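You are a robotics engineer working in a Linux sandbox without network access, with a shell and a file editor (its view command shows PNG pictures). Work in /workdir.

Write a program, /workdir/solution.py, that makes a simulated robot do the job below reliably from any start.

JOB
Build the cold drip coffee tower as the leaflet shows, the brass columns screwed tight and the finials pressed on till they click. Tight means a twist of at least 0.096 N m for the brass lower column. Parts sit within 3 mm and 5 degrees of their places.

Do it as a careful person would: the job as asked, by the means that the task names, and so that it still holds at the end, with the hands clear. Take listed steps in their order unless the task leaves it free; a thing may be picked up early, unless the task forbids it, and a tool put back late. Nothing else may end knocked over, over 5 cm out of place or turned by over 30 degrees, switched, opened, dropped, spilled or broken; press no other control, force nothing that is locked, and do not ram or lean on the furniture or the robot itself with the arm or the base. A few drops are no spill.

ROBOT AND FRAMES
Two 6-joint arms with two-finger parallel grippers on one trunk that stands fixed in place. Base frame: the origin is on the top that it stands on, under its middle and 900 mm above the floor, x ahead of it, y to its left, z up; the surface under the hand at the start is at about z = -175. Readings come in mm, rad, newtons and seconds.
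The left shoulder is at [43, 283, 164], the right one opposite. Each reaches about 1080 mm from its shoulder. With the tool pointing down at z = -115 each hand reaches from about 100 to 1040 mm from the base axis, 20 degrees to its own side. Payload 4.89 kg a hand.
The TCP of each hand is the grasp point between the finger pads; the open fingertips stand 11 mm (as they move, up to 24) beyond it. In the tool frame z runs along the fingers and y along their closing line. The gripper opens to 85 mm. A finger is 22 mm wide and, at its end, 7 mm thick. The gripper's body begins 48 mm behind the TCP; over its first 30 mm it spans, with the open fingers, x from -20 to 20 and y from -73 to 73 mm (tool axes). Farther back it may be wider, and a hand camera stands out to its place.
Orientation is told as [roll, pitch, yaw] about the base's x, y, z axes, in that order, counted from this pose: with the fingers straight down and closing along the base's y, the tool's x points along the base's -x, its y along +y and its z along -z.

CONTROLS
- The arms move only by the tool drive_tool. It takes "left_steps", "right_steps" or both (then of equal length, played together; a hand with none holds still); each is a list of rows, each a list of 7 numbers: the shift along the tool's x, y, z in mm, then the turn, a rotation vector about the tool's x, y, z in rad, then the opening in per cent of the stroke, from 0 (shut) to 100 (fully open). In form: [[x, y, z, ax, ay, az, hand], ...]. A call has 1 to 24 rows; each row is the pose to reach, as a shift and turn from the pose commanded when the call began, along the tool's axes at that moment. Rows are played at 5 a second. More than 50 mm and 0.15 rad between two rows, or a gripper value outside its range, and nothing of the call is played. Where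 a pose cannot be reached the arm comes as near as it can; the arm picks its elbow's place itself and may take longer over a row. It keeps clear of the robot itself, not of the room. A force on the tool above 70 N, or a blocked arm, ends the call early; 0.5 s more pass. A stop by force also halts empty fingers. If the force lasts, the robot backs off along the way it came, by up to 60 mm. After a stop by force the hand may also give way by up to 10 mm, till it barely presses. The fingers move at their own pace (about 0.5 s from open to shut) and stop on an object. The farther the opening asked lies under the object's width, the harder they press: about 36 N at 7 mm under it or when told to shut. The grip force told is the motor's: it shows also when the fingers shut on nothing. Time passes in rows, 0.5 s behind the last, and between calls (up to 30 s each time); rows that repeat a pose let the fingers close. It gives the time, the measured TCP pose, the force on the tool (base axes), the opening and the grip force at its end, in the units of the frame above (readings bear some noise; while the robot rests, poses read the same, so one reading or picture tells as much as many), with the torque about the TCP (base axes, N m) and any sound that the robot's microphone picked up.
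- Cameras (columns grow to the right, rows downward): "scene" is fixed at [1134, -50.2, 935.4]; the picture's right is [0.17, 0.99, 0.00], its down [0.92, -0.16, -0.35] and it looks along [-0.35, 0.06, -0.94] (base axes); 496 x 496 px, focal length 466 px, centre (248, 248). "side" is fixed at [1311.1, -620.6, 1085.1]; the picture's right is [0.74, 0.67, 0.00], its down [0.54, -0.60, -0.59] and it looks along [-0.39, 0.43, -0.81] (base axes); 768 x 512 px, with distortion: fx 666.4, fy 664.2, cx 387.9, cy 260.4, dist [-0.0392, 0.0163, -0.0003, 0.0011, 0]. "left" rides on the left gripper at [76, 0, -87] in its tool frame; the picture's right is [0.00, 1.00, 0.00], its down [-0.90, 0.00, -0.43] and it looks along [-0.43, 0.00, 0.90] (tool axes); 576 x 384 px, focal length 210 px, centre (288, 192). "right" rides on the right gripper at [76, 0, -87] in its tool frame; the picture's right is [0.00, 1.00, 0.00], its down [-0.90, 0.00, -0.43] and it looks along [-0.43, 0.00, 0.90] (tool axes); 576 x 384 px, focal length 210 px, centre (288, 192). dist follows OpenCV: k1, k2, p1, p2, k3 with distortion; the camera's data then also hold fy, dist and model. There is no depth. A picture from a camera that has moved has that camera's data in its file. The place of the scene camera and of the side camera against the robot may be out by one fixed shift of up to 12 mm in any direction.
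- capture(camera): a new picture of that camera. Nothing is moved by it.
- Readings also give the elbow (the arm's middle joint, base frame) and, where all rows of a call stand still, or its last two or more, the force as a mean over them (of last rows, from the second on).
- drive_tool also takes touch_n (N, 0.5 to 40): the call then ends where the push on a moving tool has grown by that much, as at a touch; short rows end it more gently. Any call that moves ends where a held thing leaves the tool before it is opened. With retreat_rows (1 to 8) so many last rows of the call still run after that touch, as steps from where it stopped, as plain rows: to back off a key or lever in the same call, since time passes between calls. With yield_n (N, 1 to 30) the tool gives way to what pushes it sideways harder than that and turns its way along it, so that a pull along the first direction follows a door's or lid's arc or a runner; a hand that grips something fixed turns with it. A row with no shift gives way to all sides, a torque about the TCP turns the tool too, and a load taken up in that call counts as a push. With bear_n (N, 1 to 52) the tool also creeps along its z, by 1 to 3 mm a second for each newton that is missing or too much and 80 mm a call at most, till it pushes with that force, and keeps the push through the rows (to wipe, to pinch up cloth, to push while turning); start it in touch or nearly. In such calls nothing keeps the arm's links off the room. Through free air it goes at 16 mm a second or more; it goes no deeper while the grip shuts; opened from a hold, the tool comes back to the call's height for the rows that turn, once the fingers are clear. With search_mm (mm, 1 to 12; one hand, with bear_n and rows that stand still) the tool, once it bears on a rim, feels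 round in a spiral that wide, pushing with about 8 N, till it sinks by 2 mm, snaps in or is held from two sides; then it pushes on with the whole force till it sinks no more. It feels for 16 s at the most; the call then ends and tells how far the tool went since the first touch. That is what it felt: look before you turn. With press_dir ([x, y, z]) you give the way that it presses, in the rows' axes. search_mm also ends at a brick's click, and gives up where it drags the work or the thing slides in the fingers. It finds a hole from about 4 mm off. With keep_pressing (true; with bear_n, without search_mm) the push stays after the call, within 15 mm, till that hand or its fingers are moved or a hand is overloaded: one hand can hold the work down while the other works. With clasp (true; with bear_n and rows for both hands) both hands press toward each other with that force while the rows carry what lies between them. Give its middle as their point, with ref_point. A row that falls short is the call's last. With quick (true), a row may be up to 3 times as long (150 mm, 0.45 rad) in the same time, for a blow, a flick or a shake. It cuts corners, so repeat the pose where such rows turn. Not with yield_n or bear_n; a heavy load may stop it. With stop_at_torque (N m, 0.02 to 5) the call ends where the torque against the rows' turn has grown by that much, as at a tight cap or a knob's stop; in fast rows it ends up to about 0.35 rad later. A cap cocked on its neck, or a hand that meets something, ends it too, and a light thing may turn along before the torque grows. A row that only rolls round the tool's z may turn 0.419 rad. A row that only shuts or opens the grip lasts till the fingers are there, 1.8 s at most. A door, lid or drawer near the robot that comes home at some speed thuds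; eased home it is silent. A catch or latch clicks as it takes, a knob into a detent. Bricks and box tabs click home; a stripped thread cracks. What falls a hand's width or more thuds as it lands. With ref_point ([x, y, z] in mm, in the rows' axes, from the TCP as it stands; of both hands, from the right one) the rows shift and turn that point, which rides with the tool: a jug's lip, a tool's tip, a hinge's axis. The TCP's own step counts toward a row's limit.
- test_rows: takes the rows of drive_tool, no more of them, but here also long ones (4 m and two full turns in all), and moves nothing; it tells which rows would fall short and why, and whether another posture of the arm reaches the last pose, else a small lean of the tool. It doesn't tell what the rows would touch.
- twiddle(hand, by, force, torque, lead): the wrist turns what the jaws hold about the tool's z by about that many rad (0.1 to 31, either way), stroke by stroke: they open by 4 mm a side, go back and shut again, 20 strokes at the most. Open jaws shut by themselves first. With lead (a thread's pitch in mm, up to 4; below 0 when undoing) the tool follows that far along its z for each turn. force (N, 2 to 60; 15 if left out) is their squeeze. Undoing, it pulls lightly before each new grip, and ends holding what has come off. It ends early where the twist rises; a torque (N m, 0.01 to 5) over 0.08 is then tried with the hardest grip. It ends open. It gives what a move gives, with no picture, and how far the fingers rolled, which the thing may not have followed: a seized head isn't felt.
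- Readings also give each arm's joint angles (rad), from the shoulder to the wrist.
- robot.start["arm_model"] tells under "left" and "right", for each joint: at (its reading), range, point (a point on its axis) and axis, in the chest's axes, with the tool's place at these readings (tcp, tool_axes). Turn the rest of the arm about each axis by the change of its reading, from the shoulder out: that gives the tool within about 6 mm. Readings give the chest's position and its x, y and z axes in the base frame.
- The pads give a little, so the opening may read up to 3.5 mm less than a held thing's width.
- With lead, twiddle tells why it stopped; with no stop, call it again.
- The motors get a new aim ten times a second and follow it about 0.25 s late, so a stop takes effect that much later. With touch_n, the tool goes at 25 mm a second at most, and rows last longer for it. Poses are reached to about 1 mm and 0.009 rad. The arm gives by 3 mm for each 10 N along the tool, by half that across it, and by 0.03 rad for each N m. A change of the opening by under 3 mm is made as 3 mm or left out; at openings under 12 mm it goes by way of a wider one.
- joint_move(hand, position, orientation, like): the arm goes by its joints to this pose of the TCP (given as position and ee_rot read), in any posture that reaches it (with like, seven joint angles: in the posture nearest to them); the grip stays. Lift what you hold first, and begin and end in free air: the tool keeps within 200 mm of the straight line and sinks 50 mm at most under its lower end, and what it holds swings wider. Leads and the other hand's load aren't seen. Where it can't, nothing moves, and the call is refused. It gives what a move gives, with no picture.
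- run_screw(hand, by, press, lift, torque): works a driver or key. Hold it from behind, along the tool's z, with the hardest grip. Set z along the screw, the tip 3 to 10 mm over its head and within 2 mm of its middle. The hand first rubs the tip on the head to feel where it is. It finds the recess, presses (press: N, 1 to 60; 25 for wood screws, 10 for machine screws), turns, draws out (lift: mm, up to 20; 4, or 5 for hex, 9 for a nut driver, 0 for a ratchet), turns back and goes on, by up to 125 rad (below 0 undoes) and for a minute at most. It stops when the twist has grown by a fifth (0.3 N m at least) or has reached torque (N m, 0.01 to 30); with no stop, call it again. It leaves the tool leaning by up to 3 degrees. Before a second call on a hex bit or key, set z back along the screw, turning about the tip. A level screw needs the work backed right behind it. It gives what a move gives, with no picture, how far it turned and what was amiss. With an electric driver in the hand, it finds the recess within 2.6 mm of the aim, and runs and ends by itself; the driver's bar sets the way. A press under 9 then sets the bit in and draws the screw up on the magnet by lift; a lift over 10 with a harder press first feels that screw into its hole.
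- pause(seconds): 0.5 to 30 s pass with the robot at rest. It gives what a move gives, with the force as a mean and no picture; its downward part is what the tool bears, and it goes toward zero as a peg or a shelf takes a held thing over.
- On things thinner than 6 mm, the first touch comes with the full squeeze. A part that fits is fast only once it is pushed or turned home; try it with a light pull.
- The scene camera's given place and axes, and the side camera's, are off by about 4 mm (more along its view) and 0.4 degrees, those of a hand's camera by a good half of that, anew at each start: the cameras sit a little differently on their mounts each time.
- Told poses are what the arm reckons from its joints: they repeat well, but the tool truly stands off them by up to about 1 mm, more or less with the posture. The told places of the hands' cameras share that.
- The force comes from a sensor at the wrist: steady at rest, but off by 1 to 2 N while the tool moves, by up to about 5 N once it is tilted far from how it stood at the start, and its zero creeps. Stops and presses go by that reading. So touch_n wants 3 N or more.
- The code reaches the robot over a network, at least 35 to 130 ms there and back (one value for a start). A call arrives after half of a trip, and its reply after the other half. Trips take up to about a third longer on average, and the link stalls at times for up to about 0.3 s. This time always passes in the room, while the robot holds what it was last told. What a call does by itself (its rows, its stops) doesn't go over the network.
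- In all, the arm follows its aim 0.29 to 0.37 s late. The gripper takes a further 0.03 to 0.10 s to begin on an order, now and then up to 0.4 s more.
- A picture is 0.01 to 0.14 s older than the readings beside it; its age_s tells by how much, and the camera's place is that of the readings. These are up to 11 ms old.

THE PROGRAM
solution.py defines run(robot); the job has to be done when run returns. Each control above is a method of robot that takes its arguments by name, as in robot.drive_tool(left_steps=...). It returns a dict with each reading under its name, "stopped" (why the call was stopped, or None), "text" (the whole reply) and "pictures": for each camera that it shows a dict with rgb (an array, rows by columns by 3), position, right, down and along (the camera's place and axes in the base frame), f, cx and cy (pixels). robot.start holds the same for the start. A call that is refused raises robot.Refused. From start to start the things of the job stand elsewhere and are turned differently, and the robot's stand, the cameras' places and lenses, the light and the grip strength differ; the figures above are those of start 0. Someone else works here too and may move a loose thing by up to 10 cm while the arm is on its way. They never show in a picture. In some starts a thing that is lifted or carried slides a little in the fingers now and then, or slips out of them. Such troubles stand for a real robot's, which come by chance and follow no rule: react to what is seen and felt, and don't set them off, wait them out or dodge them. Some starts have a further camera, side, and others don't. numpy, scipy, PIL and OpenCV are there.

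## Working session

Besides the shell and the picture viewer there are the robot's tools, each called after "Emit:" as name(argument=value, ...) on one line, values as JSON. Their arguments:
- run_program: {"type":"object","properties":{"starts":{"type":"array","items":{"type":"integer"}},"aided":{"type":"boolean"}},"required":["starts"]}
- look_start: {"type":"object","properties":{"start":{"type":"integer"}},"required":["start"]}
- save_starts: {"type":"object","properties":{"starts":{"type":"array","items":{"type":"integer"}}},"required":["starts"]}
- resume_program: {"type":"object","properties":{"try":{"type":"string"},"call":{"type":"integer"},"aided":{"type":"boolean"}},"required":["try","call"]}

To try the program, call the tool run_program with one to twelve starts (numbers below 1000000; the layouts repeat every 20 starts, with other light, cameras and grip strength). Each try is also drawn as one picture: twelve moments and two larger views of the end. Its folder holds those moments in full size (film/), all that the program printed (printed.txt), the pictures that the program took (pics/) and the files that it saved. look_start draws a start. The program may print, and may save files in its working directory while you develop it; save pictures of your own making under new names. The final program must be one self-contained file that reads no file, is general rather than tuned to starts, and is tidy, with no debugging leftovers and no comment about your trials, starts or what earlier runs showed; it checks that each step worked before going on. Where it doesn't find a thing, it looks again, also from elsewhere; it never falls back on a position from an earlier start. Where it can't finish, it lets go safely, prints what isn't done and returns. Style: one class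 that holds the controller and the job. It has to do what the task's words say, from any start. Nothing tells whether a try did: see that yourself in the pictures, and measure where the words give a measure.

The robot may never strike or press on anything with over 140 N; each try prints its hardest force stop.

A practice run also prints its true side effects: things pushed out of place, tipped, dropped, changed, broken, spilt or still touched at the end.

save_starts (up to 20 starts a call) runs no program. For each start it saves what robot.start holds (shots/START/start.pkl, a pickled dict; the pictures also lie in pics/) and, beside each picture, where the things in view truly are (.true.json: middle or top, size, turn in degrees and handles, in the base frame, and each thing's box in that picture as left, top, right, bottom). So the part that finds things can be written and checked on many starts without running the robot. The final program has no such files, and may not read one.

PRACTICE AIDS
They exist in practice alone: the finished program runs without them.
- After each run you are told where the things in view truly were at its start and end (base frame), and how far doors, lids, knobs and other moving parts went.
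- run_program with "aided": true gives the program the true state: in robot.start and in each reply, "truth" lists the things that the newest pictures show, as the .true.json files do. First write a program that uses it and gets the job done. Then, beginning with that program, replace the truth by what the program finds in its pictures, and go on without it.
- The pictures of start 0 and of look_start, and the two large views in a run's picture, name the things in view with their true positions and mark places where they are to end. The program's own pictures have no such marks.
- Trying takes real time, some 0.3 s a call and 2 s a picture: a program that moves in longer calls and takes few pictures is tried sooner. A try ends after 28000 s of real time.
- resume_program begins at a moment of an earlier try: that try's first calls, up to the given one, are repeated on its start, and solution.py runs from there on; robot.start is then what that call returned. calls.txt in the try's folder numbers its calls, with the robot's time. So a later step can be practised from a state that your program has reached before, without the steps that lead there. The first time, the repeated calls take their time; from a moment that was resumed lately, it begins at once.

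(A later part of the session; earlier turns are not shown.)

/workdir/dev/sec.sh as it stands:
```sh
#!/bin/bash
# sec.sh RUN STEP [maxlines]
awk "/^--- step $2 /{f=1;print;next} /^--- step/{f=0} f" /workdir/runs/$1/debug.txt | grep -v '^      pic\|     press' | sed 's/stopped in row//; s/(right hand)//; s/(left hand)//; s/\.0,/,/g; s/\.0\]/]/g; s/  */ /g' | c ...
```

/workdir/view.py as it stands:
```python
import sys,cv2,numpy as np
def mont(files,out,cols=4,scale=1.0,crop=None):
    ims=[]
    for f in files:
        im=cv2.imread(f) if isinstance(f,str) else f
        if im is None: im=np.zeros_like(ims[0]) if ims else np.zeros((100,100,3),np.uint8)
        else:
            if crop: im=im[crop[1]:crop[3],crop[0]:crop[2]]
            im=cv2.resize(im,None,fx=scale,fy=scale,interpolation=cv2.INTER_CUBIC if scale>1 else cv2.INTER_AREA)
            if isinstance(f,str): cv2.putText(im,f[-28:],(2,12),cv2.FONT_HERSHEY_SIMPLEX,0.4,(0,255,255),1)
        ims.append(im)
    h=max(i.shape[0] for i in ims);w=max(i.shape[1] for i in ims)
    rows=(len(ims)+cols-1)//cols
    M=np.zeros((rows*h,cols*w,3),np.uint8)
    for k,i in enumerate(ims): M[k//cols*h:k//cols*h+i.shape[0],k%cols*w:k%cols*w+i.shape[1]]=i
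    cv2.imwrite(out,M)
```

```bash
cd /workdir; sed -n 1,380p dev/p3_robot.py
```

```text
# ---------------------------------------------------------------- the job

TWIST = 0.15
THREAD_PITCH = 1.1
TRUSTED = 0.55
SEATED = 3.0
UPRIGHT = 0.5
MOST_LEAN = 1.05
NUDGES = ((0, 0), (0, 0), (1.5, 0), (-1.5, 0), (0, 1.5), (0, -1.5))

# Posts (x, y, radius, top) that the wrist keeps off: the robot's bench, and, from the middle of
# each hand's tray, the leaflet on its stand and the bin.
BENCH = grid([100], span(700, 100), [140], [0])
BESIDE_TRAY = {
    "left": np.vstack([grid([x], span(190, 47.5), [45], [top])
                       for x, top in ((-215, 60), (-275, 150), (-335, 280))]),
    "right": grid(span(240, 60), [-235, -295, -355], [45], [120]),
}


def handling(hand, width, depth, entry, release=10.0, offset=0.0):
    """width, depth: what the fingers span and how far under the part's top their tips go;
    entry: how high over its seat the part can first touch; release: how far the fingers open;
    offset: the grip's distance from the part's axis."""
    return Record(hand=hand, width=width, depth=depth, entry=entry, release=release, offset=offset)


HANDLING = {
    "brass column": handling("right", 17.6, 55, 12),
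    "carafe": handling("left", 42, 10, 7),
    "funnel": handling("right", 47, 9, 9, release=8),
    "shelf": handling("left", 26, 9, 21, release=8, offset=28.0),
    "cup": handling("left", 54, 22, 14),
    "filter": handling("right", 12, 12, 42, release=4),
    "spreader": handling("right", 14, 12, 7),
    "black column": handling("right", 17.6, 50, 14),
    "finial": handling("right", 18.6, 15, 10),
    "chamber": handling("left", 59, 22, 14),
    "valve": handling("left", 11.6, 14, 53, release=5),
    "lid": handling("right", 18, 12, 7),
}

# Each step: the part, the earlier steps that carry it (0 is the base), its height over their
# undersides, and which of the base's three studs it takes, if any.
LEAFLET = (
    [("brass column", [0], 20, k) for k in range(3)]
    + [("carafe", [0], 20, None), ("funnel", [4], 57, None), ("shelf", [1, 2, 3], 95, None),
       ("cup", [6], -5.5, None), ("filter", [7], 17.5, None), ("spreader", [7], 53, None)]
    + [("black column", [k], 103, None) for k in (1, 2, 3)]
    + [("shelf", [10, 11, 12], 80, None)]
    + [("finial", [k], 88, None) for k in (10, 11, 12)]
    + [("chamber", [13], -5.5, None), ("valve", [17], 17.5, None), ("lid", [17], 64, None)]
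)


def grasps_from_above(item):
    """Poses of the hand that grip a standing thing as it is to be put in."""
    how, axis = HANDLING[item.kind], item.R[:, 2]
    lean = turn(tilt(item.R) * unit(np.cross(UP, axis)))
    if how.offset:
        gaps = heading(lean.T @ item.R) + THIRD * (np.arange(3) + 0.5)
        ways = [(how.offset * radial(gap), wrap(gap + np.pi / 2, np.pi)) for gap in gaps]
    else:
        ways = [(np.zeros(3), yaw) for yaw in np.radians(np.arange(-90, 90, 5))]
    for shallow, narrow in grid([0, 1], [0, 1]):
        height = item.shape.height - how.depth * (1 - 0.35 * shallow) + finger_reach(how.width)
        for aside, yaw in ways:
            yield option(item.p + lean @ (aside + height * UP), lean @ tool_down(yaw), how.width,
                         how.width + (how.release if narrow else 15),
                         2 * abs(yaw) + 5 * shallow + 4 * narrow)


def will_stand(form, angle):
    return angle < form.tipping - 0.1


def grasps_across(item):
    """Poses of the hand that grip a fallen thing with the pads' low corners under its waist,
    leaning toward its top so that the wrist can stand it up. On the camera's side, the hand
    has less room to lean then."""
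    form, axis = item.shape, item.R[:, 2]
    width = 2 * form.radius
    for azimuth in [bearing(axis)] if np.hypot(*axis[:2]) > 0.1 else span(3.0, 0.3):
        for side, lean, under, along in grid([1, -1], np.linspace(0, 0.9, 7), [4.5, 7, 9.5, 14],
                                             [0, 0.15, -0.15]):
            yaw, left = wrap(azimuth + np.pi * (side < 0)), tilt(item.R) - lean
            R = tool_down(yaw, side * lean)
            corner = [-side * min(25 * lean, 11), 0, finger_reach(width)]
            p = item.p + (form.waist + along * form.height) * axis - under * UP - R @ corner
            cost = (15 * (not will_stand(form, left - MOST_LEAN)) + abs(yaw) + 2 * lean
                    + 12 * max(left - (0.65 if side > 0 else 0.85), 0)
                    + 50 / under + 12 * abs(along - 0.1))
            yield option(p, R, width, width + 14, cost)


def set_downs(held, width, spot):
    """Poses of the hand that stand the held thing on the spot or, where the wrist cannot turn
    it so far, lay it there with room for a leaning grip."""
    form, (x, _, z) = held.shape, TOOL_DOWN @ held.R[:, 2]
    pitches = {np.clip(wrap(side * angle - np.arctan2(x, z)), -most, most)
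               for angle, side, most in grid(form.tilts, [1, -1], [0.35, 0.55, 0.7, 0.85, MOST_LEAN])}
    for yaw, pitch in grid(span(2.4, 0.3), sorted(pitches)):
        R = tool_down(yaw, pitch)
        part = resting(held.kind, R @ held.R, spot)
        p, angle = part.p - R @ held.p, tilt(part.R)
        drop = max(spot[2] + 1.5 - p[2] - (gripper_balls(width)[:, :3] @ R[2]).min(), 0)
        cost, then = 30 * angle / form.tipping, []
        if not will_stand(form, angle):
            cost = 50 + 10 * angle + 40 * np.abs(np.subtract(form.tilts, angle)).min()
            again = tool_down(yaw, np.copysign(0.8, part.R[:, 2] @ radial(yaw)))
            then = [(at_height(spot, spot[2] + 35), again, width)]
        yield option(p + drop * UP, R, width, min(width + 12, STROKE), cost + drop + abs(yaw), then)


def askew(held):
    """By how many mm the far end of a held thing stands off where the fingers' line would have it."""
    return np.hypot(*held.R[:2, 2]) * max(held.shape.height, held.shape.radius)


def sits(item, seat):
    """Whether a thing is in its place, where it may still wait to be screwed or pressed down."""
    period, highest = item.shape.period, 7 if item.kind in ("brass column", "finial") else SEATED
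    turned = abs(wrap(heading(item.R) - heading(seat.R), period)) if period else 0.0
    return (level_distance(item.p, seat.p) < 2.5 and -SEATED < item.p[2] - seat.p[2] < highest
            and max(tilt(item.R), turned) < 0.08)


class TowerBuilder:
    """Drives the two arms and builds the tower."""

    def __init__(self, robot):
        self.robot = robot
        self.state = robot.start
        self.sounds = ""
        self.aim = {hand: self.pose(hand) for hand in SIDE}
        self.opening = {hand: STROKE for hand in SIDE}
        self.mount = {hand: np.zeros(6) for hand in SIDE}
        self.table_z = TABLE_Z
        self.trays = {}
        self.loose = []
        self.tower = []
        self.held = None        # the part in the fingers, in the tool's frame
        self.mislaid = []       # where to look first for the part of this step, once it is lost
        self.felt = []          # posts where the fingers were stopped in this step

    # ------------------------------------------------------------ moving

    def act(self, control, **arguments):
        self.state = control(**arguments)
        self.sounds += str(self.state.get("heard", ""))
        return self.state["stopped"]

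    def pose(self, hand):
        R = Rotation.from_euler("xyz", self.state[hand + "_ee_rot"]).as_matrix() @ TOOL_DOWN
        return np.array(self.state[hand + "_position"], float), R

    def width(self, hand):
        return self.state[hand + "_gripper_width"]

    def push(self, hand):
        return self.state[hand + "_wrist_force"][2]

    def snapped(self):
        return "snap" in self.sounds or "click" in self.sounds

    def drive(self, hand, stops, opening=None, pace=45.0, hold=0, **options):
        """Moves through poses (p, R) in straight lines. Returns why it stopped early, or None."""
        if opening is not None:
            self.opening[hand] = float(np.clip(opening, 0, STROKE))
        path, (p0, R0) = [], self.aim[hand]
        for p, R in stops:
            swing = Rotation.from_matrix(R0.T @ R).as_rotvec()
            n = int(np.ceil(max(1, np.linalg.norm(p - p0) / pace, np.linalg.norm(swing) / 0.145)))
            path += [(p0 + (p - p0) * k / n, R0 @ turn(swing * k / n)) for k in range(1, n + 1)]
            p0, R0 = p, R
        path += path[-1:] * hold
        while path:
            part, path = path[:24], path[24:]
            p0, R0 = self.aim[hand]
            rows = [[*((p - p0) @ R0).tolist(), *Rotation.from_matrix(R0.T @ R).as_rotvec().tolist(),
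                     100 * self.opening[hand] / STROKE] for p, R in part]
            stop = self.act(self.robot.drive_tool, **{hand + "_steps": rows}, **options)
            (p, R), (p0, R0) = self.pose(hand), part[-1]
            if not stop and (np.linalg.norm(p - p0) > 25 or angle_between(R, R0) > 0.2):
                stop = "out of reach"
            self.aim[hand] = (p, R) if stop else (p0, R0)
            if stop:
                return stop
        return None

    def rise(self, hand, height, **options):
        p, R = self.aim[hand]
        return self.drive(hand, [(at_height(p, height), R)], **options)

    def feel_down(self, hand, p, R, slow_from, touch=5):
        """Goes down to a pose, the last part of the way slowly, or until something is touched."""
        return (self.drive(hand, [(p + slow_from * UP, R)], pace=5, touch_n=touch)
                or self.drive(hand, [(p, R)], pace=2, touch_n=4))

    def grip(self, hand, opening):
        self.drive(hand, [self.aim[hand]], opening)

    def travel(self, hand, p, R, over, **options):
        """Goes to a pose by way of the height over, turning the wrist through its middle."""
        start, start_R = self.aim[hand]
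        level = max(over, min(start[2], p[2]))
        first, last = (at_height(q, max(q[2], level)) for q in (start, p))
        stops = [(first, start_R)] if first[2] > start[2] + 1 else []
        if angle_between(start_R, R) > 1.2 or abs(yaw_of(start_R) - yaw_of(R)) > 2:
            stops.append(((first + last) / 2, tool_down((yaw_of(start_R) + yaw_of(R)) / 2)))
        stops.append((last, R))
        if last[2] > p[2]:
            stops.append((p, R))
        return self.drive(hand, stops, hold=1, **options)

    def press(self, hand, force, floor):
        """Pushes straight down in short steps, making up for the arm's give, until it bears
        the force, is down to the floor or has heard a click. Then it lets the push go."""
        (anchor, upright), rest = self.pose(hand), self.push(hand)
        for _ in range(20):
            (here, R), (p, aimed) = self.pose(hand), self.aim[hand]
            print("     press", (here - anchor).round(1), (p - anchor).round(1), self.state[hand + "_wrist_force"], self.sounds)  # DBG
            if self.push(hand) - rest > force or here[2] < floor or self.snapped():
                break
            if self.drive(hand, [(p + at_height(anchor - here, -2.5), upright @ R.T @ aimed)], hold=1):
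                break
        unloaded = self.pose(hand)[0][2] + 0.3
        self.drive(hand, [(at_height(anchor, unloaded), upright)], pace=5, hold=1)

    def skyline(self):
        """The height of the tallest thing on the table."""
        return max([self.table_z + 125] + [top_of(item) for item in self.tower + self.loose])

    def obstacles(self):
        """Posts (x, y, radius, top) for all that is known to stand about, the table included."""
        trays = [tray_posts(tray, BESIDE_TRAY[hand]) for hand, tray in self.trays.items() if tray]
        return np.vstack([(0, 0, 3000, self.table_z), BENCH, posts_of(self.loose + self.tower),
                          *trays, *self.felt])

    def park(self, hand):
        p = np.array([660.0, SIDE[hand] * 430.0, 120.0])
        if np.linalg.norm(self.aim[hand][0] - p) > 5:
            self.travel(hand, p, tool_down(0), self.skyline() + 50)

    # ------------------------------------------------------------ seeing

    def look(self, hand):
        """A picture by the hand's camera, with the gripper covered and the tool's pose."""
        view = make_view(self.robot.capture(camera=hand)["pictures"][hand], self.mount[hand])
        view.R = view.told_axes.T @ LENS_AXES
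        view.p = view.told_eye - view.R @ LENS
        self.aim[hand] = view.p, view.R
        for low, high in finger_boxes(self.width(hand)):
            cover(view, grid(*zip(low, high)) @ view.R.T + view.p)
        return view

    def look_from(self, hand, eye, yaw=0.0, pitch=0.0):
        R = tool_down(yaw, pitch)
        self.travel(hand, eye - R @ LENS, R, self.skyline() + 40, opening=STROKE)
        return self.look(hand)

    def lookout(self, place):
        """Where the camera overlooks the table around a place."""
        return at_height(place, max(self.table_z + 340, self.skyline() + 150)) - [50, 0, 0]

    def lookouts(self, hand):
        """Camera places from which to search the table, over the hand's own tray first."""
        return [self.lookout([x, SIDE[hand] * y]) for x, y in
                ((710, 310), (770, 420), (640, 440), (710, 60), (830, 150), (560, 200), (720, -120))]

    def find_base(self, hand):
        for eye in np.roll(self.lookouts(hand), -3, axis=0):
            view = self.look_from(hand, eye)
            found = standing(view, "base", self.table_z, 3)
            if found and found[0].trust > TRUSTED:
                return found[0], view
        raise RuntimeError("the base is not to be seen")

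    def calibrate(self, hand):
        """Finds the base, and from several views of it how the hand's camera sits."""
        for _ in range(4):
            base, view = self.find_base(hand)
            views, around = [view], 1.1 * SIDE[hand]
            for yaw, pitch, back, height in ((-around, 0, 25, 185), (0, 0.3, 65, 200),
                                             (0, -0.5, 120, 190), (around, 0, 25, 185)):
                views.append(self.look_from(hand, base.p - back * radial(yaw) + height * UP, yaw, pitch))
            mount, base, share = fit_mount(views, base)
            print(hand, "calibrated", mount.round(4), base.p.round(1), round(share, 2))  # DBG
            if share > 0.72:
                if not self.tower:
                    self.table_z = base.p[2]
                base.p[2] = self.table_z
                self.mount[hand], self.tower = mount, [base]
                return
        raise RuntimeError("the base could not be measured")

    def missing(self, hand):
        """How many things of each kind the hand has still to fetch and knows no place of."""
        steps = [step[0] for step in LEAFLET[len(self.tower) - 1:] if HANDLING[step[0]].hand == hand]
        known = [item.kind for item in self.loose]
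        return {kind: steps.count(kind) - known.count(kind) for kind in steps}

    def spot(self, view, item, reach):
        """A loose thing as the view shows it near its last place."""
        others = without(self.loose, item) + self.tower
        return rated([view], near(view, item, reach, others), others)

    def take_stock(self, hand, view, but=None):
        """Forgets the hand's things that the view shows to be gone, notes the missing ones that
        stand in it, but for one kind, and takes all known things out of the view."""
        for item in list(self.loose):
            if (HANDLING[item.kind].hand == hand and level_distance(item.p, view.p) < 200
                    and in_sight(view, item, without(self.loose, item) + self.tower) > 0.8
                    and self.spot(view, item, 3).trust < 0.35):
                print("  gone", item.kind, item.p.round(1))  # DBG
                self.loose = without(self.loose, item)
        for item in self.loose + self.tower:
            rub_out(view, item)
        found = [item for kind, count in self.missing(hand).items() if count > 0 and kind != but
                 for item in standing(view, kind, self.table_z, count + 3)]
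        for item in sorted(found, key=lambda item: -item.trust - item.shape.height / 1000):
            if item.trust > TRUSTED and self.missing(hand)[item.kind] > 0:
                item = rated([view], item)
                if item.trust > TRUSTED:
                    print("  stock", item.kind, item.p.round(1), round(item.trust, 2))  # DBG
                    self.loose.append(item)
                    rub_out(view, item)

    def survey(self, hand):
        """Notes where the hand's tray and the things on it stand."""
        for eye in self.lookouts(hand)[:3]:
            view = self.look_from(hand, eye)
            self.trays[hand] = self.trays.get(hand) or find_tray(view, TRAY_COLOURS[hand], self.table_z)
            print("tray", hand, self.trays[hand] and (self.trays[hand].p.round(1), round(heading(self.trays[hand].R), 3)))  # DBG
            self.take_stock(hand, view)
            if self.trays[hand] and not any(self.missing(hand).values()):
                break

    def hunches(self, view, seat):
        """Where in the view, and how, the part of this seat may lie: on the table or the tower."""
        form, centre = seat.shape, view.eye + [50, 0, 0]
        decks = [item.p[2] + item.shape.pieces[0].top for item in self.tower if item.shape.period]
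        floors = ([(self.table_z + z, centre, 200) for z in {TRAY_FLOOR, form.rest}]
                  + [(z, self.tower[0].p, 48) for z in decks + [seat.p[2] + HANDLING[seat.kind].entry]])
        return [item for z, middle, reach in floors for angle in form.tilts
                for item in detect(view, attitudes(seat.kind, angle, z), middle, reach, 3)]

    def examine(self, hand, hunch):
        """Looks at a suspected part from all sides. Returns it as it lies, with the trust in it."""
        middle, posts, views = middle_of(hunch), self.obstacles(), []
        others = [item for item in self.loose + self.tower if level_distance(item.p, middle) < 200]
        for ahead, aside, pitch in ((0, 0, 0), (-0.2, 0.5, 0), (-0.45, 0, 0), (-0.2, -0.5, 0), (0.3, 0, 0.3)):
            R = tool_down(0, pitch)
            for height in range(190, 520, 30):
                eye = middle + height * np.array([ahead, aside, 1])
                if clearance(hand_balls(hand, eye - R @ LENS, R, STROKE), posts, 40) >= 40:
                    break
            views.append(self.look_from(hand, eye, 0, pitch))
        views.sort(key=lambda view: -round(in_sight(view, hunch, others), 1))
        views = views[:2] + [view for view in views[2:] if in_sight(view, hunch, others) > 0.4]
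        item = recognise(views, hunch, others)
        item.examined = True
        print("  examined", item.kind, middle_of(item).round(1), "tilt", round(np.degrees(tilt(item.R)), 1), "az", round(np.degrees(bearing(item.R[:, 2]))), "bottom", round(bottom_of(item), 1), "trust", round(item.trust, 2), len(views), "views")  # DBG
        return item

    def search(self, hand, seat):
        """Finds a part that is not where it was known: in its place, or anywhere on the table."""
        dismissed = [middle_of(item) for item in self.loose if item.kind == seat.kind]

        def new(item, gap):
            return all(np.linalg.norm(middle_of(item) - middle) > gap for middle in dismissed)

        for eye in [self.lookout(place) for place in self.mislaid] + self.lookouts(hand):
            view = self.look_from(hand, eye)
            hunches = [self.spot(view, seat, 3)]
            self.take_stock(hand, view, but=seat.kind)
            hunches = sorted(hunches + self.hunches(view, seat), key=lambda item: -item.trust)
            print("  hunches", [(middle_of(i).round().tolist(), round(np.degrees(tilt(i.R))), round(float(i.trust), 2)) for i in hunches[:5]])  # DBG
```

```bash
cd /workdir; sed -n 381,730p dev/p3_robot.py
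```

```text
            for hunch in hunches[:5]:
                if hunch.trust > 0.4 and new(hunch, 15):
                    item = self.examine(hand, hunch)
                    if item.trust > 0.5 and new(item, 8):
                        return item
                    dismissed.append(middle_of(hunch))
        raise RuntimeError(f"the {seat.kind} is not to be found")

    def find(self, hand, seat):
        """The loose part for a seat: the known one nearest to the base, unless one is mislaid."""
        known = [item for item in self.loose if item.kind == seat.kind]
        if self.mislaid or not known:
            return self.search(hand, seat)
        item = min(known, key=lambda item: level_distance(item.p, self.tower[0].p))
        self.loose = without(self.loose, item)
        return item

    def follow_tower(self, view):
        """Moves the whole known tower to where the view shows it. Returns whether it does."""
        def shifted(tower, whole, seen):
            return [moved(item, seen.p - whole.p, seen.R, whole.p) for item in tower]

        tower, whole = self.tower, merged(self.tower, view.eye)
        seen, share = follow(view, whole, 5)
        print("  tower", (seen.p - whole.p).round(1), round(heading(seen.R), 3), round(share, 2))  # DBG
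        if share < 0.45:
            rough = best_shift([view], whole, level_shifts(110, 2.5), stack(*span(0.6, 0.06)))[0]
            tower = shifted(tower, whole, rough)
            whole = merged(tower, view.eye)
            seen, share = follow(view, whole, 8)
            print("  tower moved", seen.p.round(1), round(heading(rough.R), 3), round(share, 2))  # DBG
            if share < 0.6:
                return False
        self.tower = shifted(tower, whole, seen)
        return True

    def see_tower(self, hand):
        """A view in which the held part and the tower have been measured anew."""
        for _ in range(3):
            view = self.look(hand)
            if self.held:
                self.measure_held(view, sliding=True)
            if self.follow_tower(view):
                return view
            self.rise(hand, view.p[2] + 60, hold=1)
        raise RuntimeError("the tower is not to be seen")

    def follow_part(self, view, k, reach):
        """Measures anew where a part of the tower stands. Returns whether it is within reach."""
        item, share = follow(view, self.tower[k], 2, without(self.tower, self.tower[k]))
        print("  part", item.kind, item.p.round(1), (item.p - self.tower[k].p)[:2].round(1), round(heading(item.R), 3), round(share, 2))  # DBG
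        there = share > 0.45 and level_distance(item.p, self.tower[k].p) < reach
        if there:
            self.tower[k] = item
        return there

    def measure_held(self, view, sliding):
        """Measures how the held part lies in the tool's frame: just after the grip its height
        is known, later on it may have slid along the pads or turned between them."""
        (x, y, z), none = view.R.T, np.zeros(3)
        before = moved(self.held, view.p, view.R, none)
        if sliding:
            slides = np.arange(-4, min(HANDLING[before.kind].depth, 36) + 3)
            shifts, turns = grid(span(5, 1.0), [0], slides), np.outer(span(0.3, 0.05), y)
            freedoms = [(*0.5 * x, *none), (*4 * z, *none), (*none, *0.03 * y)]
        else:
            shifts, turns = grid(span(3, 1.0), [0], [0]), STILL
            freedoms = [(*2 * x, *none), (*none, *0.005 * y)]
        freedoms.append((*0.3 * y, *none))
        if before.shape.period:
            freedoms += [(*none, *0.03 * z), (*none, *0.005 * x)]
        item, share = settle([view], before, freedoms)
        far, far_share = settle([view], best_shift([view], before, shifts @ view.R.T, turns)[0], freedoms)
        if far_share > share + 0.1:
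            item, share = far, far_share
        cover_thing(view, item)
        held = moved(item, -view.p @ view.R, view.R.T, none)
        print("  held", held.p.round(1), "was", self.held.p.round(1), "tilt", np.degrees(Rotation.from_matrix(held.R @ self.held.R.T).as_rotvec()).round(1), round(share, 2), "far" * (item is far))  # DBG
        if share > 0.5 and (not sliding or apart(view, before, item) > 1.0):
            self.held = held

    # ------------------------------------------------------------ taking a part

    def holds(self, hand):
        return abs(self.width(hand) - self.held.width) < 4

    def take(self, hand, item):
        """Grips a loose part. Returns whether the fingers hold it."""
        posts, fallen = self.obstacles(), tilt(item.R) > UPRIGHT
        grasp = roomiest(hand, grasps_across(item) if fallen else grasps_from_above(item), posts)
        p, R = grasp.p, grasp.R
        beside = posts[cdist(posts[:, :2], [p[:2]])[:, 0] < posts[:, 2] + 75, 3]
        hover = max(*beside, top_of(item) + 12) + 15 + finger_reach(grasp.opening)
        stop = self.travel(hand, at_height(p, hover), R, self.skyline() + 45 + 90 * fallen,
                           opening=grasp.opening)
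        seen = self.spot(self.look(hand), item, 8)
        print("take", item.kind, seen.p.round(1), round(float(seen.trust), 2), "yaw", round(yaw_of(R), 2), "lean", round(np.degrees(tilt(R @ TOOL_DOWN))), "room", round(grasp.room, 1), "cost", round(grasp.cost, 1), stop)  # DBG
        if seen.trust > TRUSTED:
            turned = seen.R @ item.R.T
            item, p, R = seen, seen.p + turned @ (p - item.p), turned @ R
        elif not item.examined:
            return False
        stop = stop or self.drive(hand, [(at_height(p, hover), R)], pace=30)
        stop = stop or self.drive(hand, [(p, R)], pace=5, touch_n=5)
        here = self.pose(hand)[0]
        if np.linalg.norm(here - p) < 3:
            if stop:
                self.drive(hand, [(at_height(p, here[2] + 1), R)])
            self.grip(hand, 0)
            print("  width", self.width(hand), stop)  # DBG
            if abs(self.width(hand) - grasp.width) < 4:
                view, offset = self.look(hand), HANDLING[item.kind].offset
                self.held = moved(item, -view.p @ view.R, view.R.T, np.zeros(3))
                self.held.p[1], self.held.width = np.copysign(offset, self.held.p[1]), grasp.width
                self.measure_held(view, sliding=False)
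                return True
            self.grip(hand, grasp.opening)
        print("  missed", (here - p).round(1), stop)  # DBG
        for side in (-1, 1):
            x, y, z = here + R @ [0, side * (grasp.opening / 2 + 4), finger_reach(grasp.opening)]
            self.felt.append((x, y, 4.0, z + 3))
        self.rise(hand, max(hover, here[2]), pace=15)
        return False

    def free_spot(self, hand, posts):
        """A place on the table between the robot and the tower with room all round."""
        spots = grid(np.arange(450, 610, 30), self.tower[0].p[1] + span(150, 30), [self.table_z])
        posts = posts[posts[:, 3] > self.table_z]
        room = (cdist(spots[:, :2], posts[:, :2]) - posts[:, 2]).min(axis=1)
        way = np.linalg.norm(spots - self.aim[hand][0], axis=1)
        return spots[np.argmax(np.minimum(room, 90) - way / 10)]

    def put_aside(self, hand):
        """Stands what the fingers hold on a free spot, as upright as may be, and lets go of it."""
        self.grip(hand, 0)
        opening = self.width(hand) + 12
        if self.width(hand) > 4:
            posts = self.obstacles()
            poses = set_downs(self.held, self.width(hand), self.free_spot(hand, posts))
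            pose, hang = roomiest(hand, poses, posts), np.linalg.norm(skin_of(self.held), axis=1).max()
            print("aside", pose.p.round(1), "yaw", round(yaw_of(pose.R), 2), "lean", round(np.degrees(tilt(pose.R @ TOOL_DOWN))), "part tilt", round(np.degrees(tilt(pose.R @ self.held.R)), 1), "room", round(pose.room, 1), "cost", round(pose.cost, 1))  # DBG
            if not self.travel(hand, pose.p + 70 * UP, pose.R, self.skyline() + 70 + hang, pace=30):
                self.feel_down(hand, pose.p - 6 * UP, pose.R, 16)
                print("  down", (self.pose(hand)[0] - pose.p).round(1), self.width(hand))  # DBG
                self.rise(hand, self.pose(hand)[0][2] + 0.3, hold=1)
            elif self.width(hand) > 4:
                raise RuntimeError(f"the {self.held.kind} cannot be put down")
            self.grip(hand, opening)
        self.held, self.mislaid = None, [self.aim[hand][0]]
        self.rise(hand, self.aim[hand][0][2] + 70, pace=10)

    # ------------------------------------------------------------ putting it in place

    def seat(self, step):
        """The part of a step as it is to stand. On the tower's axis it uses its play to keep to it."""
        kind, carriers, height, stud = step
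        under = [self.tower[k] for k in carriers]
        p = np.mean([item.p for item in under], axis=0) + height * UP
        if len(under) == 3:
            bearings = np.array([bearing(item.p - p) for item in under])
            return thing(kind, p, spin(np.angle(np.exp(3j * bearings).sum()) / 3))
        if stud is not None:
            return thing(kind, p + under[0].R @ column_places()[stud])
        off = at_height(self.tower[0].p - p, 0)
        distance = np.linalg.norm(off)
        return thing(kind, p + unit(off) * min(distance, 0.8) * (distance < 10))

    def placing_pose(self, seat, yaw):
        """The pose of the hand, near this yaw, that brings the held part to its seat."""
        how, R = HANDLING[seat.kind], tool_down(yaw)
        if seat.shape.period:
            R = spin(wrap(heading(seat.R) - heading(R @ self.held.R), seat.shape.period)) @ R
        return option(seat.p - R @ self.held.p, R, how.width, how.width + how.release, 2 * abs(yaw_of(R)))

    def carry(self, hand, step):
        """Brings the held part to hover over its seat. Returns why it stopped early, or None."""
        seat = self.seat(step)
        posts = posts_of([item for k, item in enumerate(self.tower) if k not in step[1]])
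        pose = roomiest(hand, [self.placing_pose(seat, yaw) for yaw in span(1.05, 0.087)], posts, 12.0)
        hang = pose.p[2] - seat.p[2]
        hover = max(max(map(top_of, self.tower)) + 15, seat.p[2] + HANDLING[seat.kind].entry + 40)
        print("carry", seat.kind, "yaw", round(yaw_of(pose.R), 2), "room", round(pose.room, 1))  # DBG
        return self.travel(hand, at_height(pose.p, hover + hang), pose.R,
                           self.skyline() + 20 + hang, pace=35)

    def lower(self, hand, seat, nudge):
        """Lowers the hovering part onto its seat. Returns how high over it the part stays."""
        entry, (here, R) = HANDLING[seat.kind].entry, self.aim[hand]
        pose = self.placing_pose(seat, yaw_of(R))
        p, R = pose.p + pose.R[:, :2] @ nudge, pose.R
        stop = (self.drive(hand, [(at_height(p, here[2]), R)], pace=30)
                or self.feel_down(hand, p - 8 * UP, R, min(entry + 14, 35)))
        gap = self.pose(hand)[0][2] - p[2]
        print("  touch", stop and stop[:40], (self.pose(hand)[0] - p).round(1), self.state[hand + "_wrist_force"])  # DBG
        if self.holds(hand) and seat.kind not in ("brass column", "finial") and 2 < gap < entry + 2:
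            self.press(hand, 10, p[2] + 0.5)
            gap = self.pose(hand)[0][2] - p[2]
        if gap < 7:
            self.drive(hand, [(p + (gap + 0.2) * UP, R)])
        return gap

    def twiddle(self, hand, way, torque):
        stop = self.act(self.robot.twiddle, hand=hand, by=25 * way, force=20, torque=torque,
                        lead=THREAD_PITCH * way)
        self.aim[hand], self.opening[hand] = self.pose(hand), self.width(hand)
        print("  twiddle", self.state["fingers rolled"], stop, self.pose(hand)[0].round(1), self.width(hand))  # DBG
        return stop

    def screw(self, hand, gap):
        """Screws the held column down and tight. Returns whether it is; if not, it is undone."""
        floor, rolled = self.pose(hand)[0][2] - gap, 0.0
        for _ in range(3):
            stop = self.twiddle(hand, 1, TWIST)
            rolled += self.state["fingers rolled"]
            if stop:
                break
        if stop and "torque asked" in stop and (rolled > 14 or self.pose(hand)[0][2] < floor + 1.5):
            return True
        self.unscrew(hand)
        return False

    def unscrew(self, hand):
        for _ in range(4):
            self.twiddle(hand, -1, 3 * TWIST)
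            if self.holds(hand):
                return self.grip(hand, 0)
        self.held = None
        raise RuntimeError("a brass column is stuck on its stud")

    def insert(self, hand, step):
        """Sets the held part in its place, a brass column screwed tight. Returns whether it sits."""
        for nudge in NUDGES:
            stop = self.carry(hand, step)
            if not self.holds(hand):
                return False
            if stop:
                continue
            aimed, view = self.seat(step), self.see_tower(hand)
            if askew(self.held) > 2.5:
                return False
            for k in step[1]:
                self.follow_part(view, k, 1.5)
            seat = self.seat(step)
            if level_distance(seat.p, aimed.p) > 15:
                continue
            gap = self.lower(hand, seat, nudge)
            if not self.holds(hand):
                return False
            if seat.kind == "brass column":
                if -SEATED < gap < 7 and self.screw(hand, gap):
                    return True
            elif -SEATED < gap < (5.5 if seat.kind == "finial" else SEATED):
                return True
            self.rise(hand, view.p[2], pace=15)
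        return False

    def let_go(self, hand, seat):
        how = HANDLING[seat.kind]
        self.grip(hand, how.width + how.release)
        self.held, self.mislaid = None, [seat.p]
        self.rise(hand, max(map(top_of, self.tower + [seat])) + 8 + finger_reach(how.width), pace=10)

    def snap_on(self, hand, finial):
        """Presses on a finial with the shut fingertips until it clicks."""
        p = finial.p + (finial.shape.height + finger_reach(0)) * UP
        R = tool_down(yaw_of(self.aim[hand][1]))
        self.travel(hand, p + 10 * UP, R, max(p[2] + 10, self.skyline() + 30))
        self.grip(hand, 0)
        self.drive(hand, [(p - 3 * UP, R)], pace=2.5, touch_n=4)
        print("  top", (self.pose(hand)[0] - p).round(1))  # DBG
        self.press(hand, 55, p[2] - 4)
        self.rise(hand, p[2] + 10, pace=10)

    def confirm(self, hand, seat):
        """Takes a part that has been let go of into the tower if it is seen to be in its place."""
        self.rise(hand, self.aim[hand][0][2] + 25, opening=STROKE, hold=1)
        self.tower.append(seat)
        there = self.follow_part(self.see_tower(hand), -1, 2.5)
        if seat.kind == "finial":
            there = self.snapped()
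        if not there:
            self.tower.pop()
        return there

    def attempt(self, hand, step):
        """One try at a step of the leaflet. Returns whether the part is in the tower after it."""
        item, seat = self.find(hand, self.seat(step)), self.seat(step)
        self.mislaid, seated = [item.p], sits(item, seat)
        if seated and item.kind != "brass column":
            if item.kind == "finial" and not self.snapped():
                self.snap_on(hand, item)
                if not self.snapped():
                    print("A finial is in its place, but was not heard to click.")
            self.tower.append(moved(seat, at_height(item.p - seat.p, 0)))
            return True
        if not self.take(hand, item):
            return False
        if seated:
            done = self.screw(hand, item.p[2] - seat.p[2])
        else:
            self.rise(hand, self.aim[hand][0][2] + 20, pace=10)
            done = tilt(item.R) < UPRIGHT and self.holds(hand) and self.insert(hand, step)
        if not done:
            self.put_aside(hand)
            return False
        seat = self.seat(step)
        self.let_go(hand, seat)
        if seat.kind == "finial":
            self.snap_on(hand, seat)
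        return self.confirm(hand, seat)

    def fit(self, step):
        """Does one step of the leaflet, beginning anew where the part is missed or lost."""
        hand = HANDLING[step[0]].hand
        self.park(OTHER[hand])
        self.sounds, self.mislaid, self.felt = "", [], []
        if not any(self.attempt(hand, step) for _ in range(10)):
            raise RuntimeError(f"the {step[0]} could not be brought to its place")

    def give_up(self, trouble):
        """Says what is not done and puts down what a hand still holds."""
        steps = LEAFLET[max(len(self.tower) - 1, 0):]
        print(f"Stopped: {trouble}. Not fitted:", ", ".join(step[0] for step in steps))
        if self.held:
            hand = HANDLING[self.held.kind].hand
            try:
                self.put_aside(hand)
            except (RuntimeError, self.robot.Refused):
                self.drive(hand, [(at_height(self.aim[hand][0], self.table_z), self.aim[hand][1])],
                           pace=5, touch_n=4)
                self.grip(hand, self.width(hand) + 12)

    def build(self):
        try:
            for hand in ("right", "left"):
                self.park(OTHER[hand])
                self.calibrate(hand)
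                self.survey(hand)
            for step in LEAFLET:
                self.fit(step)
            print("The tower is built.")
        except (RuntimeError, ValueError, self.robot.Refused) as trouble:
            self.give_up(trouble)
        for hand in SIDE:
            self.park(hand)


def run(robot):
    TowerBuilder(robot).build()
```

```bash
cd /workdir; cat dev/off.py; cat dev/t4.py; ls runs | tail -20; ls runs/012_start121
```

```text
"""offline helpers"""
import pickle, numpy as np, cv2, sys
sys.path.insert(0,'/workdir')
src=''.join(open('/workdir/dev/'+f).read() for f in ('p1_shapes.py','p2_vision.py','p3_robot.py'))
exec(src)
from view import mont
def load(run):
    st,log=pickle.load(open(f'/workdir/runs/{run}/log.pkl','rb'))
    return st,{n:(name,kw,r) for n,name,kw,r in log}
def getview(L,n,mount):
    hand=L[n][1]['camera']; pic=L[n][2]['pictures'][hand]
    v=make_view(pic,mount); v.R=v.told_axes.T@LENS_AXES; v.p=v.told_eye-v.R@LENS; v.rgb=pic['rgb']
    m=n
    while hand+'_gripper_width' not in L[m][2]: m-=1
    for low,high in finger_boxes(L[m][2][hand+'_gripper_width']): cover(v,grid(*zip(low,high))@v.R.T+v.p)
    return v
def overlay(v,items,others=(),s=5,half=(75,60),centre=None,cols=((0,255,0),(255,0,255),(0,255,255),(255,0,0))):
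    im=cv2.resize(v.rgb[...,::-1].copy(),None,fx=s,fy=s,interpolation=cv2.INTER_CUBIC)
    for k,it in enumerate(items):
        P,T=outline(it,v.eye,[o for o in others if o is not it]); uv=project(v,P); fr=pixels(v.free,uv)>0
        for (a,b),f in zip(uv,fr):
            if f: cv2.circle(im,(int((a+.5)*s),int((b+.5)*s)),1,cols[k%len(cols)],-1)
    c=project(v,items[0].p+items[0].R@(items[0].shape.height/2*UP)) if centre is None else centre
    x0=int(np.clip(c[0]-half[0],0,576-2*half[0]))*s; y0=int(np.clip(c[1]-half[1],0,384-2*half[1]))*s
    return im[y0:y0+2*half[1]*s,x0:x0+2*half[0]*s]
def known(L,n):
    k=L[n][2]['_known']; mk=lambda t: thing(*t)
    return Record(tower=[mk(t) for t in k['tower']],loose=[mk(t) for t in k['loose']],held=k['held'] and mk(k['held']),mount=k['mount'],table_z=k['table_z'])
def kview(L,n):
    return getview(L,n,known(L,n).mount[L[n][1]['camera']])
def caps(L,a,b): return [n for n in range(a,b+1) if n in L and L[n][0]=='capture']
exec(open('/workdir/dev/off.py').read())
import time
class Rb: 
    start=pickle.load(open('/workdir/shots/0/start.pkl','rb'))
def builder(run,call):
    b=TowerBuilder(Rb); vars(b).update(pickle.load(open(f'/workdir/runs/{run}/state{call}.pkl','rb')))
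    for t in b.loose+b.tower: t.shape=SHAPES[t.kind]
    return b
if __name__=='__main__':
    st,L=load('011_start115')
    for n in caps(L,50,58):
        K=known(L,n)
        if K.held:
            b=builder('011_start115',46); b.held=K.held; b.measure_held(kview(L,n),True)
    b=builder('011_start116',123); b.felt=[]; b.loose=[i for i in b.loose]
    posts=b.obstacles(); print(len(posts))
    for kind in ('brass column','finial','lid','cup','valve','carafe','funnel','filter'):
      hand=HANDLING[kind].hand
      for tl in SHAPES[kind].tilts[1:]:
        out=[]
        t0=time.time()
        for az in range(-180,180,60):
            it=resting(kind,leaning(np.radians(az),tl),np.array([470,-170,b.table_z]))
            seq=''
            for k in range(3):
                g=roomiest(hand,grasps_across(it),posts)
                held=moved(it,-g.p@g.R,g.R.T,np.zeros(3)); b.aim[hand]=g.p,g.R
                spot=b.free_spot(hand,posts)
                d=roomiest(hand,set_downs(held,g.width,spot),posts)
                R=d.R@held.R; low=bottom_of(moved(held,d.p,d.R,np.zeros(3)))-b.table_z
                seq+='[L%d r%d>L%d r%d t%d d%d]'%(np.degrees(tilt(g.R@TOOL_DOWN)),g.room,np.degrees(tilt(d.R@TOOL_DOWN)),d.room,np.degrees(tilt(R)),low)
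                if will_stand(it.shape,tilt(R)): break
                rest=min(it.shape.tilts[1:],key=lambda a:abs(a-tilt(R)))
                it=resting(kind,leaning(bearing(R[:,2]),rest),spot)
            out.append(seq)
        print(kind,round(np.degrees(tl)),'%.0fs'%(time.time()-t0),' '.join(out))
010_start6
010_start7
010_start8
010_start9
011_start104
011_start113
011_start115
011_start116
012_start120
012_start121
012_start122
012_start123
012_start124
012_start125
012_start126
012_start127
012_start128
012_start129
012_start130
012_start131
calls.txt
debug.txt
film
film.png
log.pkl
pics
printed.txt
solution.py
state108.pkl
state126.pkl
state144.pkl
state171.pkl
state189.pkl
state200.pkl
state228.pkl
state256.pkl
state27.pkl
state275.pkl
state294.pkl
state313.pkl
state339.pkl
state358.pkl
state378.pkl
state46.pkl
state57.pkl
state88.pkl
```

```bash
cd /workdir; dev/sec.sh 012_start121 8 90
```

```text
--- step 8 filter call 188 t 543.0 real 781 cpu 31
 -- attempt 1 call 189
take filter [ 820.3 -425. -170. ] 0.74 yaw 0.0 lean 0 room 10.0 cost 0.0 None
 width 12.0 None
 held [ 0.7 0.2 44.8] was [ 0.7 0. 44.8] tilt [-0. 0. -0.] 0.83 
carry filter yaw 0.0 room 12.0
 #197 drive_tool ['heard: thud']
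!! dropped at [728, -173.3, 71.4] call 198
 -- attempt 2 call 200
 hunches [([691, -164, -154], 0, 0.78), ([692, -165, -154], 180, 0.72), ([707, -166, -157], 123, 0.43), ([687, -150, -157], 123, 0.4), ([685, -181, -157], 123, 0.36)]
 examined filter [ 691.5 -164.3 -183.5] tilt 180.0 az 61 bottom -199.5 trust 0.93 5 views
take filter [ 692.1 -163.7 -167.5] 0.99 yaw -0.6 lean 52 room 1.5 cost 31.6 None
 width 45.5 None
 held [-5.9 0.1 18.5] was [-6.5 -0. 18.5] tilt [-0. -0. -0.] 1.0 
aside [ 507.7 -170.8 -118.6] yaw 1.5 lean 60 part tilt 68.2 room 6.0 cost 59.0
 down [-0.1 0.1 -7. ] 45.5
 -- attempt 3 call 228
 hunches [([495, -205, -157], 123, 0.83), ([493, -209, -154], 180, 0.43), ([496, -210, -154], 0, 0.41), ([484, 4, -154], 180, 0.4), ([499, 18, -157], 123, 0.38)]
 examined filter [ 495.7 -205.6 -161. ] tilt 123.0 az 73 bottom -174.3 trust 0.74 5 views
take filter [ 491.9 -219.1 -152.3] 0.1 yaw -1.86 lean 43 room 10.0 cost 14.1 None
 width 45.2 None
 held [-6.5 0.1 12.5] was [-6.5 0. 12.6] tilt [-0. -0.2 0. ] 0.95 
aside [ 493.5 -167.2 -146.4] yaw 0.0 lean 40 part tilt 40.2 room 10.0 cost 15.9
 down [ 0. 0.6 -0.5] 45.2
 -- attempt 4 call 256
 hunches [([484, -166, -154], 0, 0.84), ([483, -165, -154], 180, 0.72), ([496, -171, -157], 123, 0.5), ([481, -149, -157], 123, 0.45), ([471, 20, -157], 123, 0.42)]
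 examined filter [ 484.9 -165.8 -183.2] tilt 180.0 az 34 bottom -199.2 trust 0.94 5 views
take filter [ 484.9 -165.6 -167.2] 0.98 yaw -0.3 lean 52 room 10.0 cost 35.3 None
 width 12.0 None
 missed [-0.3 -0.8 0.2] None
 -- attempt 5 call 275
 hunches [([483, -166, -154], 0, 0.78), ([481, -166, -154], 180, 0.7), ([495, -165, -157], 123, 0.52), ([469, 25, -157], 123, 0.46), ([475, -150, -157], 123, 0.43)]
 examined filter [ 483.4 -165.6 -183.4] tilt 180.0 az 125 bottom -199.4 trust 0.93 5 views
take filter [ 483.2 -165.8 -167.4] 0.95 yaw 1.2 lean 52 room 10.0 cost 36.2 None
 #292 drive_tool [' 1 : the held thing left the tool; the commanded pose is now the measured one']
 width 11.5 None
 missed [-0.5 0. -0.5] None
 -- attempt 6 call 294
 hunches [([482, -167, -154], 0, 0.87), ([480, -168, -154], 180, 0.72), ([475, 17, -157], 123, 0.51), ([493, -164, -157], 123, 0.5), ([478, -184, -157], 123, 0.43)]
 examined filter [ 482.6 -167.5 -183.2] tilt 180.0 az 94 bottom -199.2 trust 0.94 5 views
take filter [ 483.1 -167.4 -167.2] 0.94 yaw -1.2 lean 52 room 1.8 cost 36.2 None
 width 11.5 None
 missed [-0.6 -0.5 0.1] None
 -- attempt 7 call 313
 hunches [([482, -166, -154], 0, 0.84), ([481, -166, -154], 180, 0.69), ([494, -166, -157], 123, 0.51), ([456, 44, -157], 123, 0.47), ([474, 17, -157], 123, 0.25)]
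 examined filter [ 482.7 -165.9 -183.4] tilt 180.0 az 53 bottom -199.4 trust 0.93 5 views
take filter [ 482.7 -166.2 -167.4] 0.94 yaw 0.44 lean 0 room 4.5 cost 53.1 None
 width 45.5 None
 held [ 0.3 0.1 15.8] was [ 0.2 0. 15.8] tilt [ 0. -0. 0.] 0.83 
aside [ 450.2 -77.2 -126.2] yaw -0.3 lean 0 part tilt 179.7 room 10.0 cost 81.8
 down [-0.8 0.3 -5.9] 45.5
 -- attempt 8 call 339
 hunches [([448, -76, -154], 0, 0.89), ([446, -76, -154], 180, 0.67), ([460, -76, -157], 123, 0.49), ([440, -61, -157], 123, 0.41), ([454, 64, -154], 180, 0.37)]
 examined filter [ 448.8 -75.8 -183.5] tilt 180.0 az 122 bottom -199.5 trust 0.86 5 views
take filter [ 449. -75.5 -167.5] 0.95 yaw -0.6 lean 52 room 10.0 cost 35.6 None
 width 12.0 None
 missed [ 0.4 -0.4 -0.5] None
 -- attempt 9 call 358
 hunches [([447, -74, -154], 0, 0.82), ([445, -75, -154], 180, 0.71), ([459, -75, -157], 123, 0.51), ([438, -59, -157], 123, 0.43), ([478, 104, -157], 123, 0.39)]
 examined filter [ 448. -74.1 -183.4] tilt 180.0 az 85 bottom -199.4 trust 0.85 5 views
take filter [ 448.2 -74.5 -167.4] 0.95 yaw -1.8 lean 52 room 10.0 cost 36.8 None
 width 12.0 None
 missed [ 0.3 -0.8 0.6] None
 -- attempt 10 call 378
 hunches [([448, -72, -154], 0, 0.9), ([446, -72, -154], 180, 0.7), ([460, -71, -157], 123, 0.49), ([439, -56, -157], 123, 0.42), ([480, 101, -157], 123, 0.41)]
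 examined filter [ 448.7 -71.6 -183.1] tilt 180.0 az 94 bottom -199.1 trust 0.87 5 views
take filter [ 448.5 -71.6 -167.1] 1.0 yaw 0.3 lean 26 room 5.1 cost 50.8 None
 width 46.0 None
 held [-9. 0.1 16.6] was [-9.1 0. 16.6] tilt [-0. 0. -0.] 1.0 
aside [ 540.3 -46.2 -123.1] yaw -2.1 lean 26 part tilt 179.7 room 10.0 cost 83.6
 down [ 0. 0.4 -6.4] 46.0
Stopped: the filter could not be brought to its place. Not fitted: filter, spreader, black column, black column, black column, shelf, finial, finial, finial, chamber, val
!! end call 406 sim 1049 real 1681 cpu 220
```

```bash
cd /workdir; dev/sec.sh 012_start122 4 50; echo; dev/sec.sh 012_start129 7 50
```

```text
--- step 4 carafe call 84 t 393.9 real 528 cpu 17
 -- attempt 1 call 85
take carafe [ 646.4 238.6 -168.6] 0.8 yaw 0.0 lean 0 room 10.0 cost 0.0 None
 width 41.6 None
 held [-0.2 -0.2 77.6] was [ 0.1 -0. 77.6] tilt [ 0. -0.7 0. ] 0.67 
carry carafe yaw 0.26 room 6.9
!! dropped at [702.2, -53.6, 61.4] call 94
 -- attempt 2 call 96
 gone shelf [ 673.6 99.3 -156.6]
 stock shelf [ 668.5 86. -156.6] 0.65
 hunches [([714, -4, -136], 180, 0.66), ([844, 36, -139], 90, 0.57), ([720, -10, -139], 90, 0.55), ([723, -13, -136], 0, 0.51), ([732, -64, -123], 90, 0.45)]
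 examined carafe [ 721.1 5.7 -154.8] tilt 165.7 az 84 bottom -191.5 trust 0.66 5 views
take carafe [ 720.3 -2.5 -123.4] 0.82 yaw -1.68 lean 17 room 10.0 cost 43.0 out of reach
 missed [ 83.7 -21.9 159.1] out of reach
 -- attempt 3 call 111
 hunches [([718, -1, -136], 180, 0.66), ([845, 45, -139], 90, 0.64), ([809, 45, -139], 90, 0.62), ([624, 51, -139], 90, 0.6), ([732, -76, -123], 90, 0.49)]
 examined carafe [ 724. 5.7 -156.3] tilt 165.8 az 56 bottom -193.0 trust 0.72 5 views
take carafe [ 719.4 -1.9 -124.8] 0.91 yaw 0.97 lean 43 room -1.6 cost 42.0 out of reach
 missed [ 78.4 -56.3 180. ] out of reach
 -- attempt 4 call 126
 hunches [([845, 44, -139], 90, 0.65), ([718, -1, -136], 180, 0.64), ([625, 51, -139], 90, 0.61), ([789, 45, -139], 90, 0.57), ([730, -75, -123], 90, 0.52)]
 examined carafe [ 862.9 42.2 -167. ] tilt 68.4 az -3 bottom -206.3 trust 0.51 5 views
take carafe [ 833.2 45. -179. ] 0.67 yaw -0.05 lean 0 room -17.7 cost 18.3 None
 width 25.6 None
 missed [-0.1 0.1 -0.1] None
 -- attempt 5 call 146
 gone chamber [ 786.9 66.5 -168.6]
 gone shelf [ 820.4 204.8 -156.6]
 gone valve [ 859. 65. -168.6]
 stock shelf [ 822.1 223.9 -156.6] 0.94
 stock chamber [ 790.9 84.5 -168.6] 0.81
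 stock valve [ 861.3 46.7 -168.6] 0.75
 hunches [([723, 13, -136], 180, 0.77), ([792, 67, -139], 90, 0.66), ([828, 66, -139], 90, 0.56), ([721, 4, -136], 0, 0.5), ([759, -79, -116], 90, 0.49)]
 examined carafe [ 721.7 18.4 -160.2] tilt 164.9 az 84 bottom -197.1 trust 0.8 5 views
take carafe [ 721.3 10.9 -128.9] 0.74 yaw -1.68 lean 34 room 7.9 cost 43.3 None
 width 58.9 None
 held [-0.7 -0.2 5.9] was [-1.1 -0. 5.8] tilt [-0. 0.1 0. ] 0.3 
aside [ 552.9 -145.7 -138. ] yaw 1.2 lean 41 part tilt 90.0 room 5.2 cost 66.9
 down [-0.1 0.4 -0.8] 58.9
 -- attempt 6 call 174
 hunches [([550, -156, -139], 90, 0.77), ([539, -187, -139], 90, 0.47), ([526, -217, -139], 90, 0.44), ([542, -160, -136], 180, 0.44), ([434, 56, -136], 180, 0.43)]
 examined carafe [ 551. -156.4 -144.9] tilt 90.0 az 69 bottom -174.4 trust 0.75 5 views
take carafe [ 539.6 -186.7 -144.9] 0.6 yaw -1.94 lean 34 room 3.6 cost 8.8 None
 width 58.0 None
 held [-18.9 -0.5 24.2] was [-19.7 -0. 24.2] tilt [0. 0. 0.] 0.76 
aside [ 541. -187.9 -143.2] yaw -1.5 lean 55 part tilt 0.4 room 10.0 cost 1.7
Stopped: the carafe cannot be put down. Not fitted: carafe, funnel, shelf, cup, filter, spreader, black column, black column, black column, shelf, finial, finial, finial,
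aside [ 541. -187.9 -143.2] yaw -1.5 lean 55 part tilt 0.4 room 10.0 cost 1.7
!! end call 201 sim 742 real 1252 cpu 194

--- step 7 cup call 209 t 621.8 real 926 cpu 72
 -- attempt 1 call 209
take cup [ 711.1 282. -170.4] 0.89 yaw 0.0 lean 0 room 10.0 cost 0.0 None
 width 53.1 None
 held [ 0.4 -0.1 57.7] was [ 0. 0. 57.7] tilt [ 0. 0.3 -0. ] 0.89 
carry cup yaw 0.0 room 12.0
 #217 drive_tool ['heard: thud']
!! dropped at [710.8, 214.9, 40.7] call 218
 -- attempt 2 call 220
 hunches [([635, 287, -143], 89, 0.73), ([850, 144, -139], 55, 0.65), ([922, 148, -139], 55, 0.57), ([858, 107, -139], 55, 0.56), ([769, -32, -20], 55, 0.47)]
 examined cup [ 635.5 286.8 -143.7] tilt 90.5 az 177 bottom -170.9 trust 0.74 5 views
take cup [ 665.1 284.9 -143.4] 0.77 yaw -0.06 lean 0 room 10.0 cost 13.0 None
 width 52.0 None
 held [-45.1 0.2 5.8] was [-45. 0. 5.9] tilt [ 0. -0.1 0. ] 0.87 
aside [ 539. -144.8 -123.8] yaw -1.2 lean 60 part tilt 30.4 room 10.0 cost 25.2
Stopped: the cup cannot be put down. Not fitted: cup, filter, spreader, black column, black column, black column, shelf, finial, finial, finial, chamber, valve, lid
aside [ 539. -144.8 -123.8] yaw -1.2 lean 60 part tilt 30.4 room 10.0 cost 25.2
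!! end call 247 sim 729 real 1171 cpu 134
```

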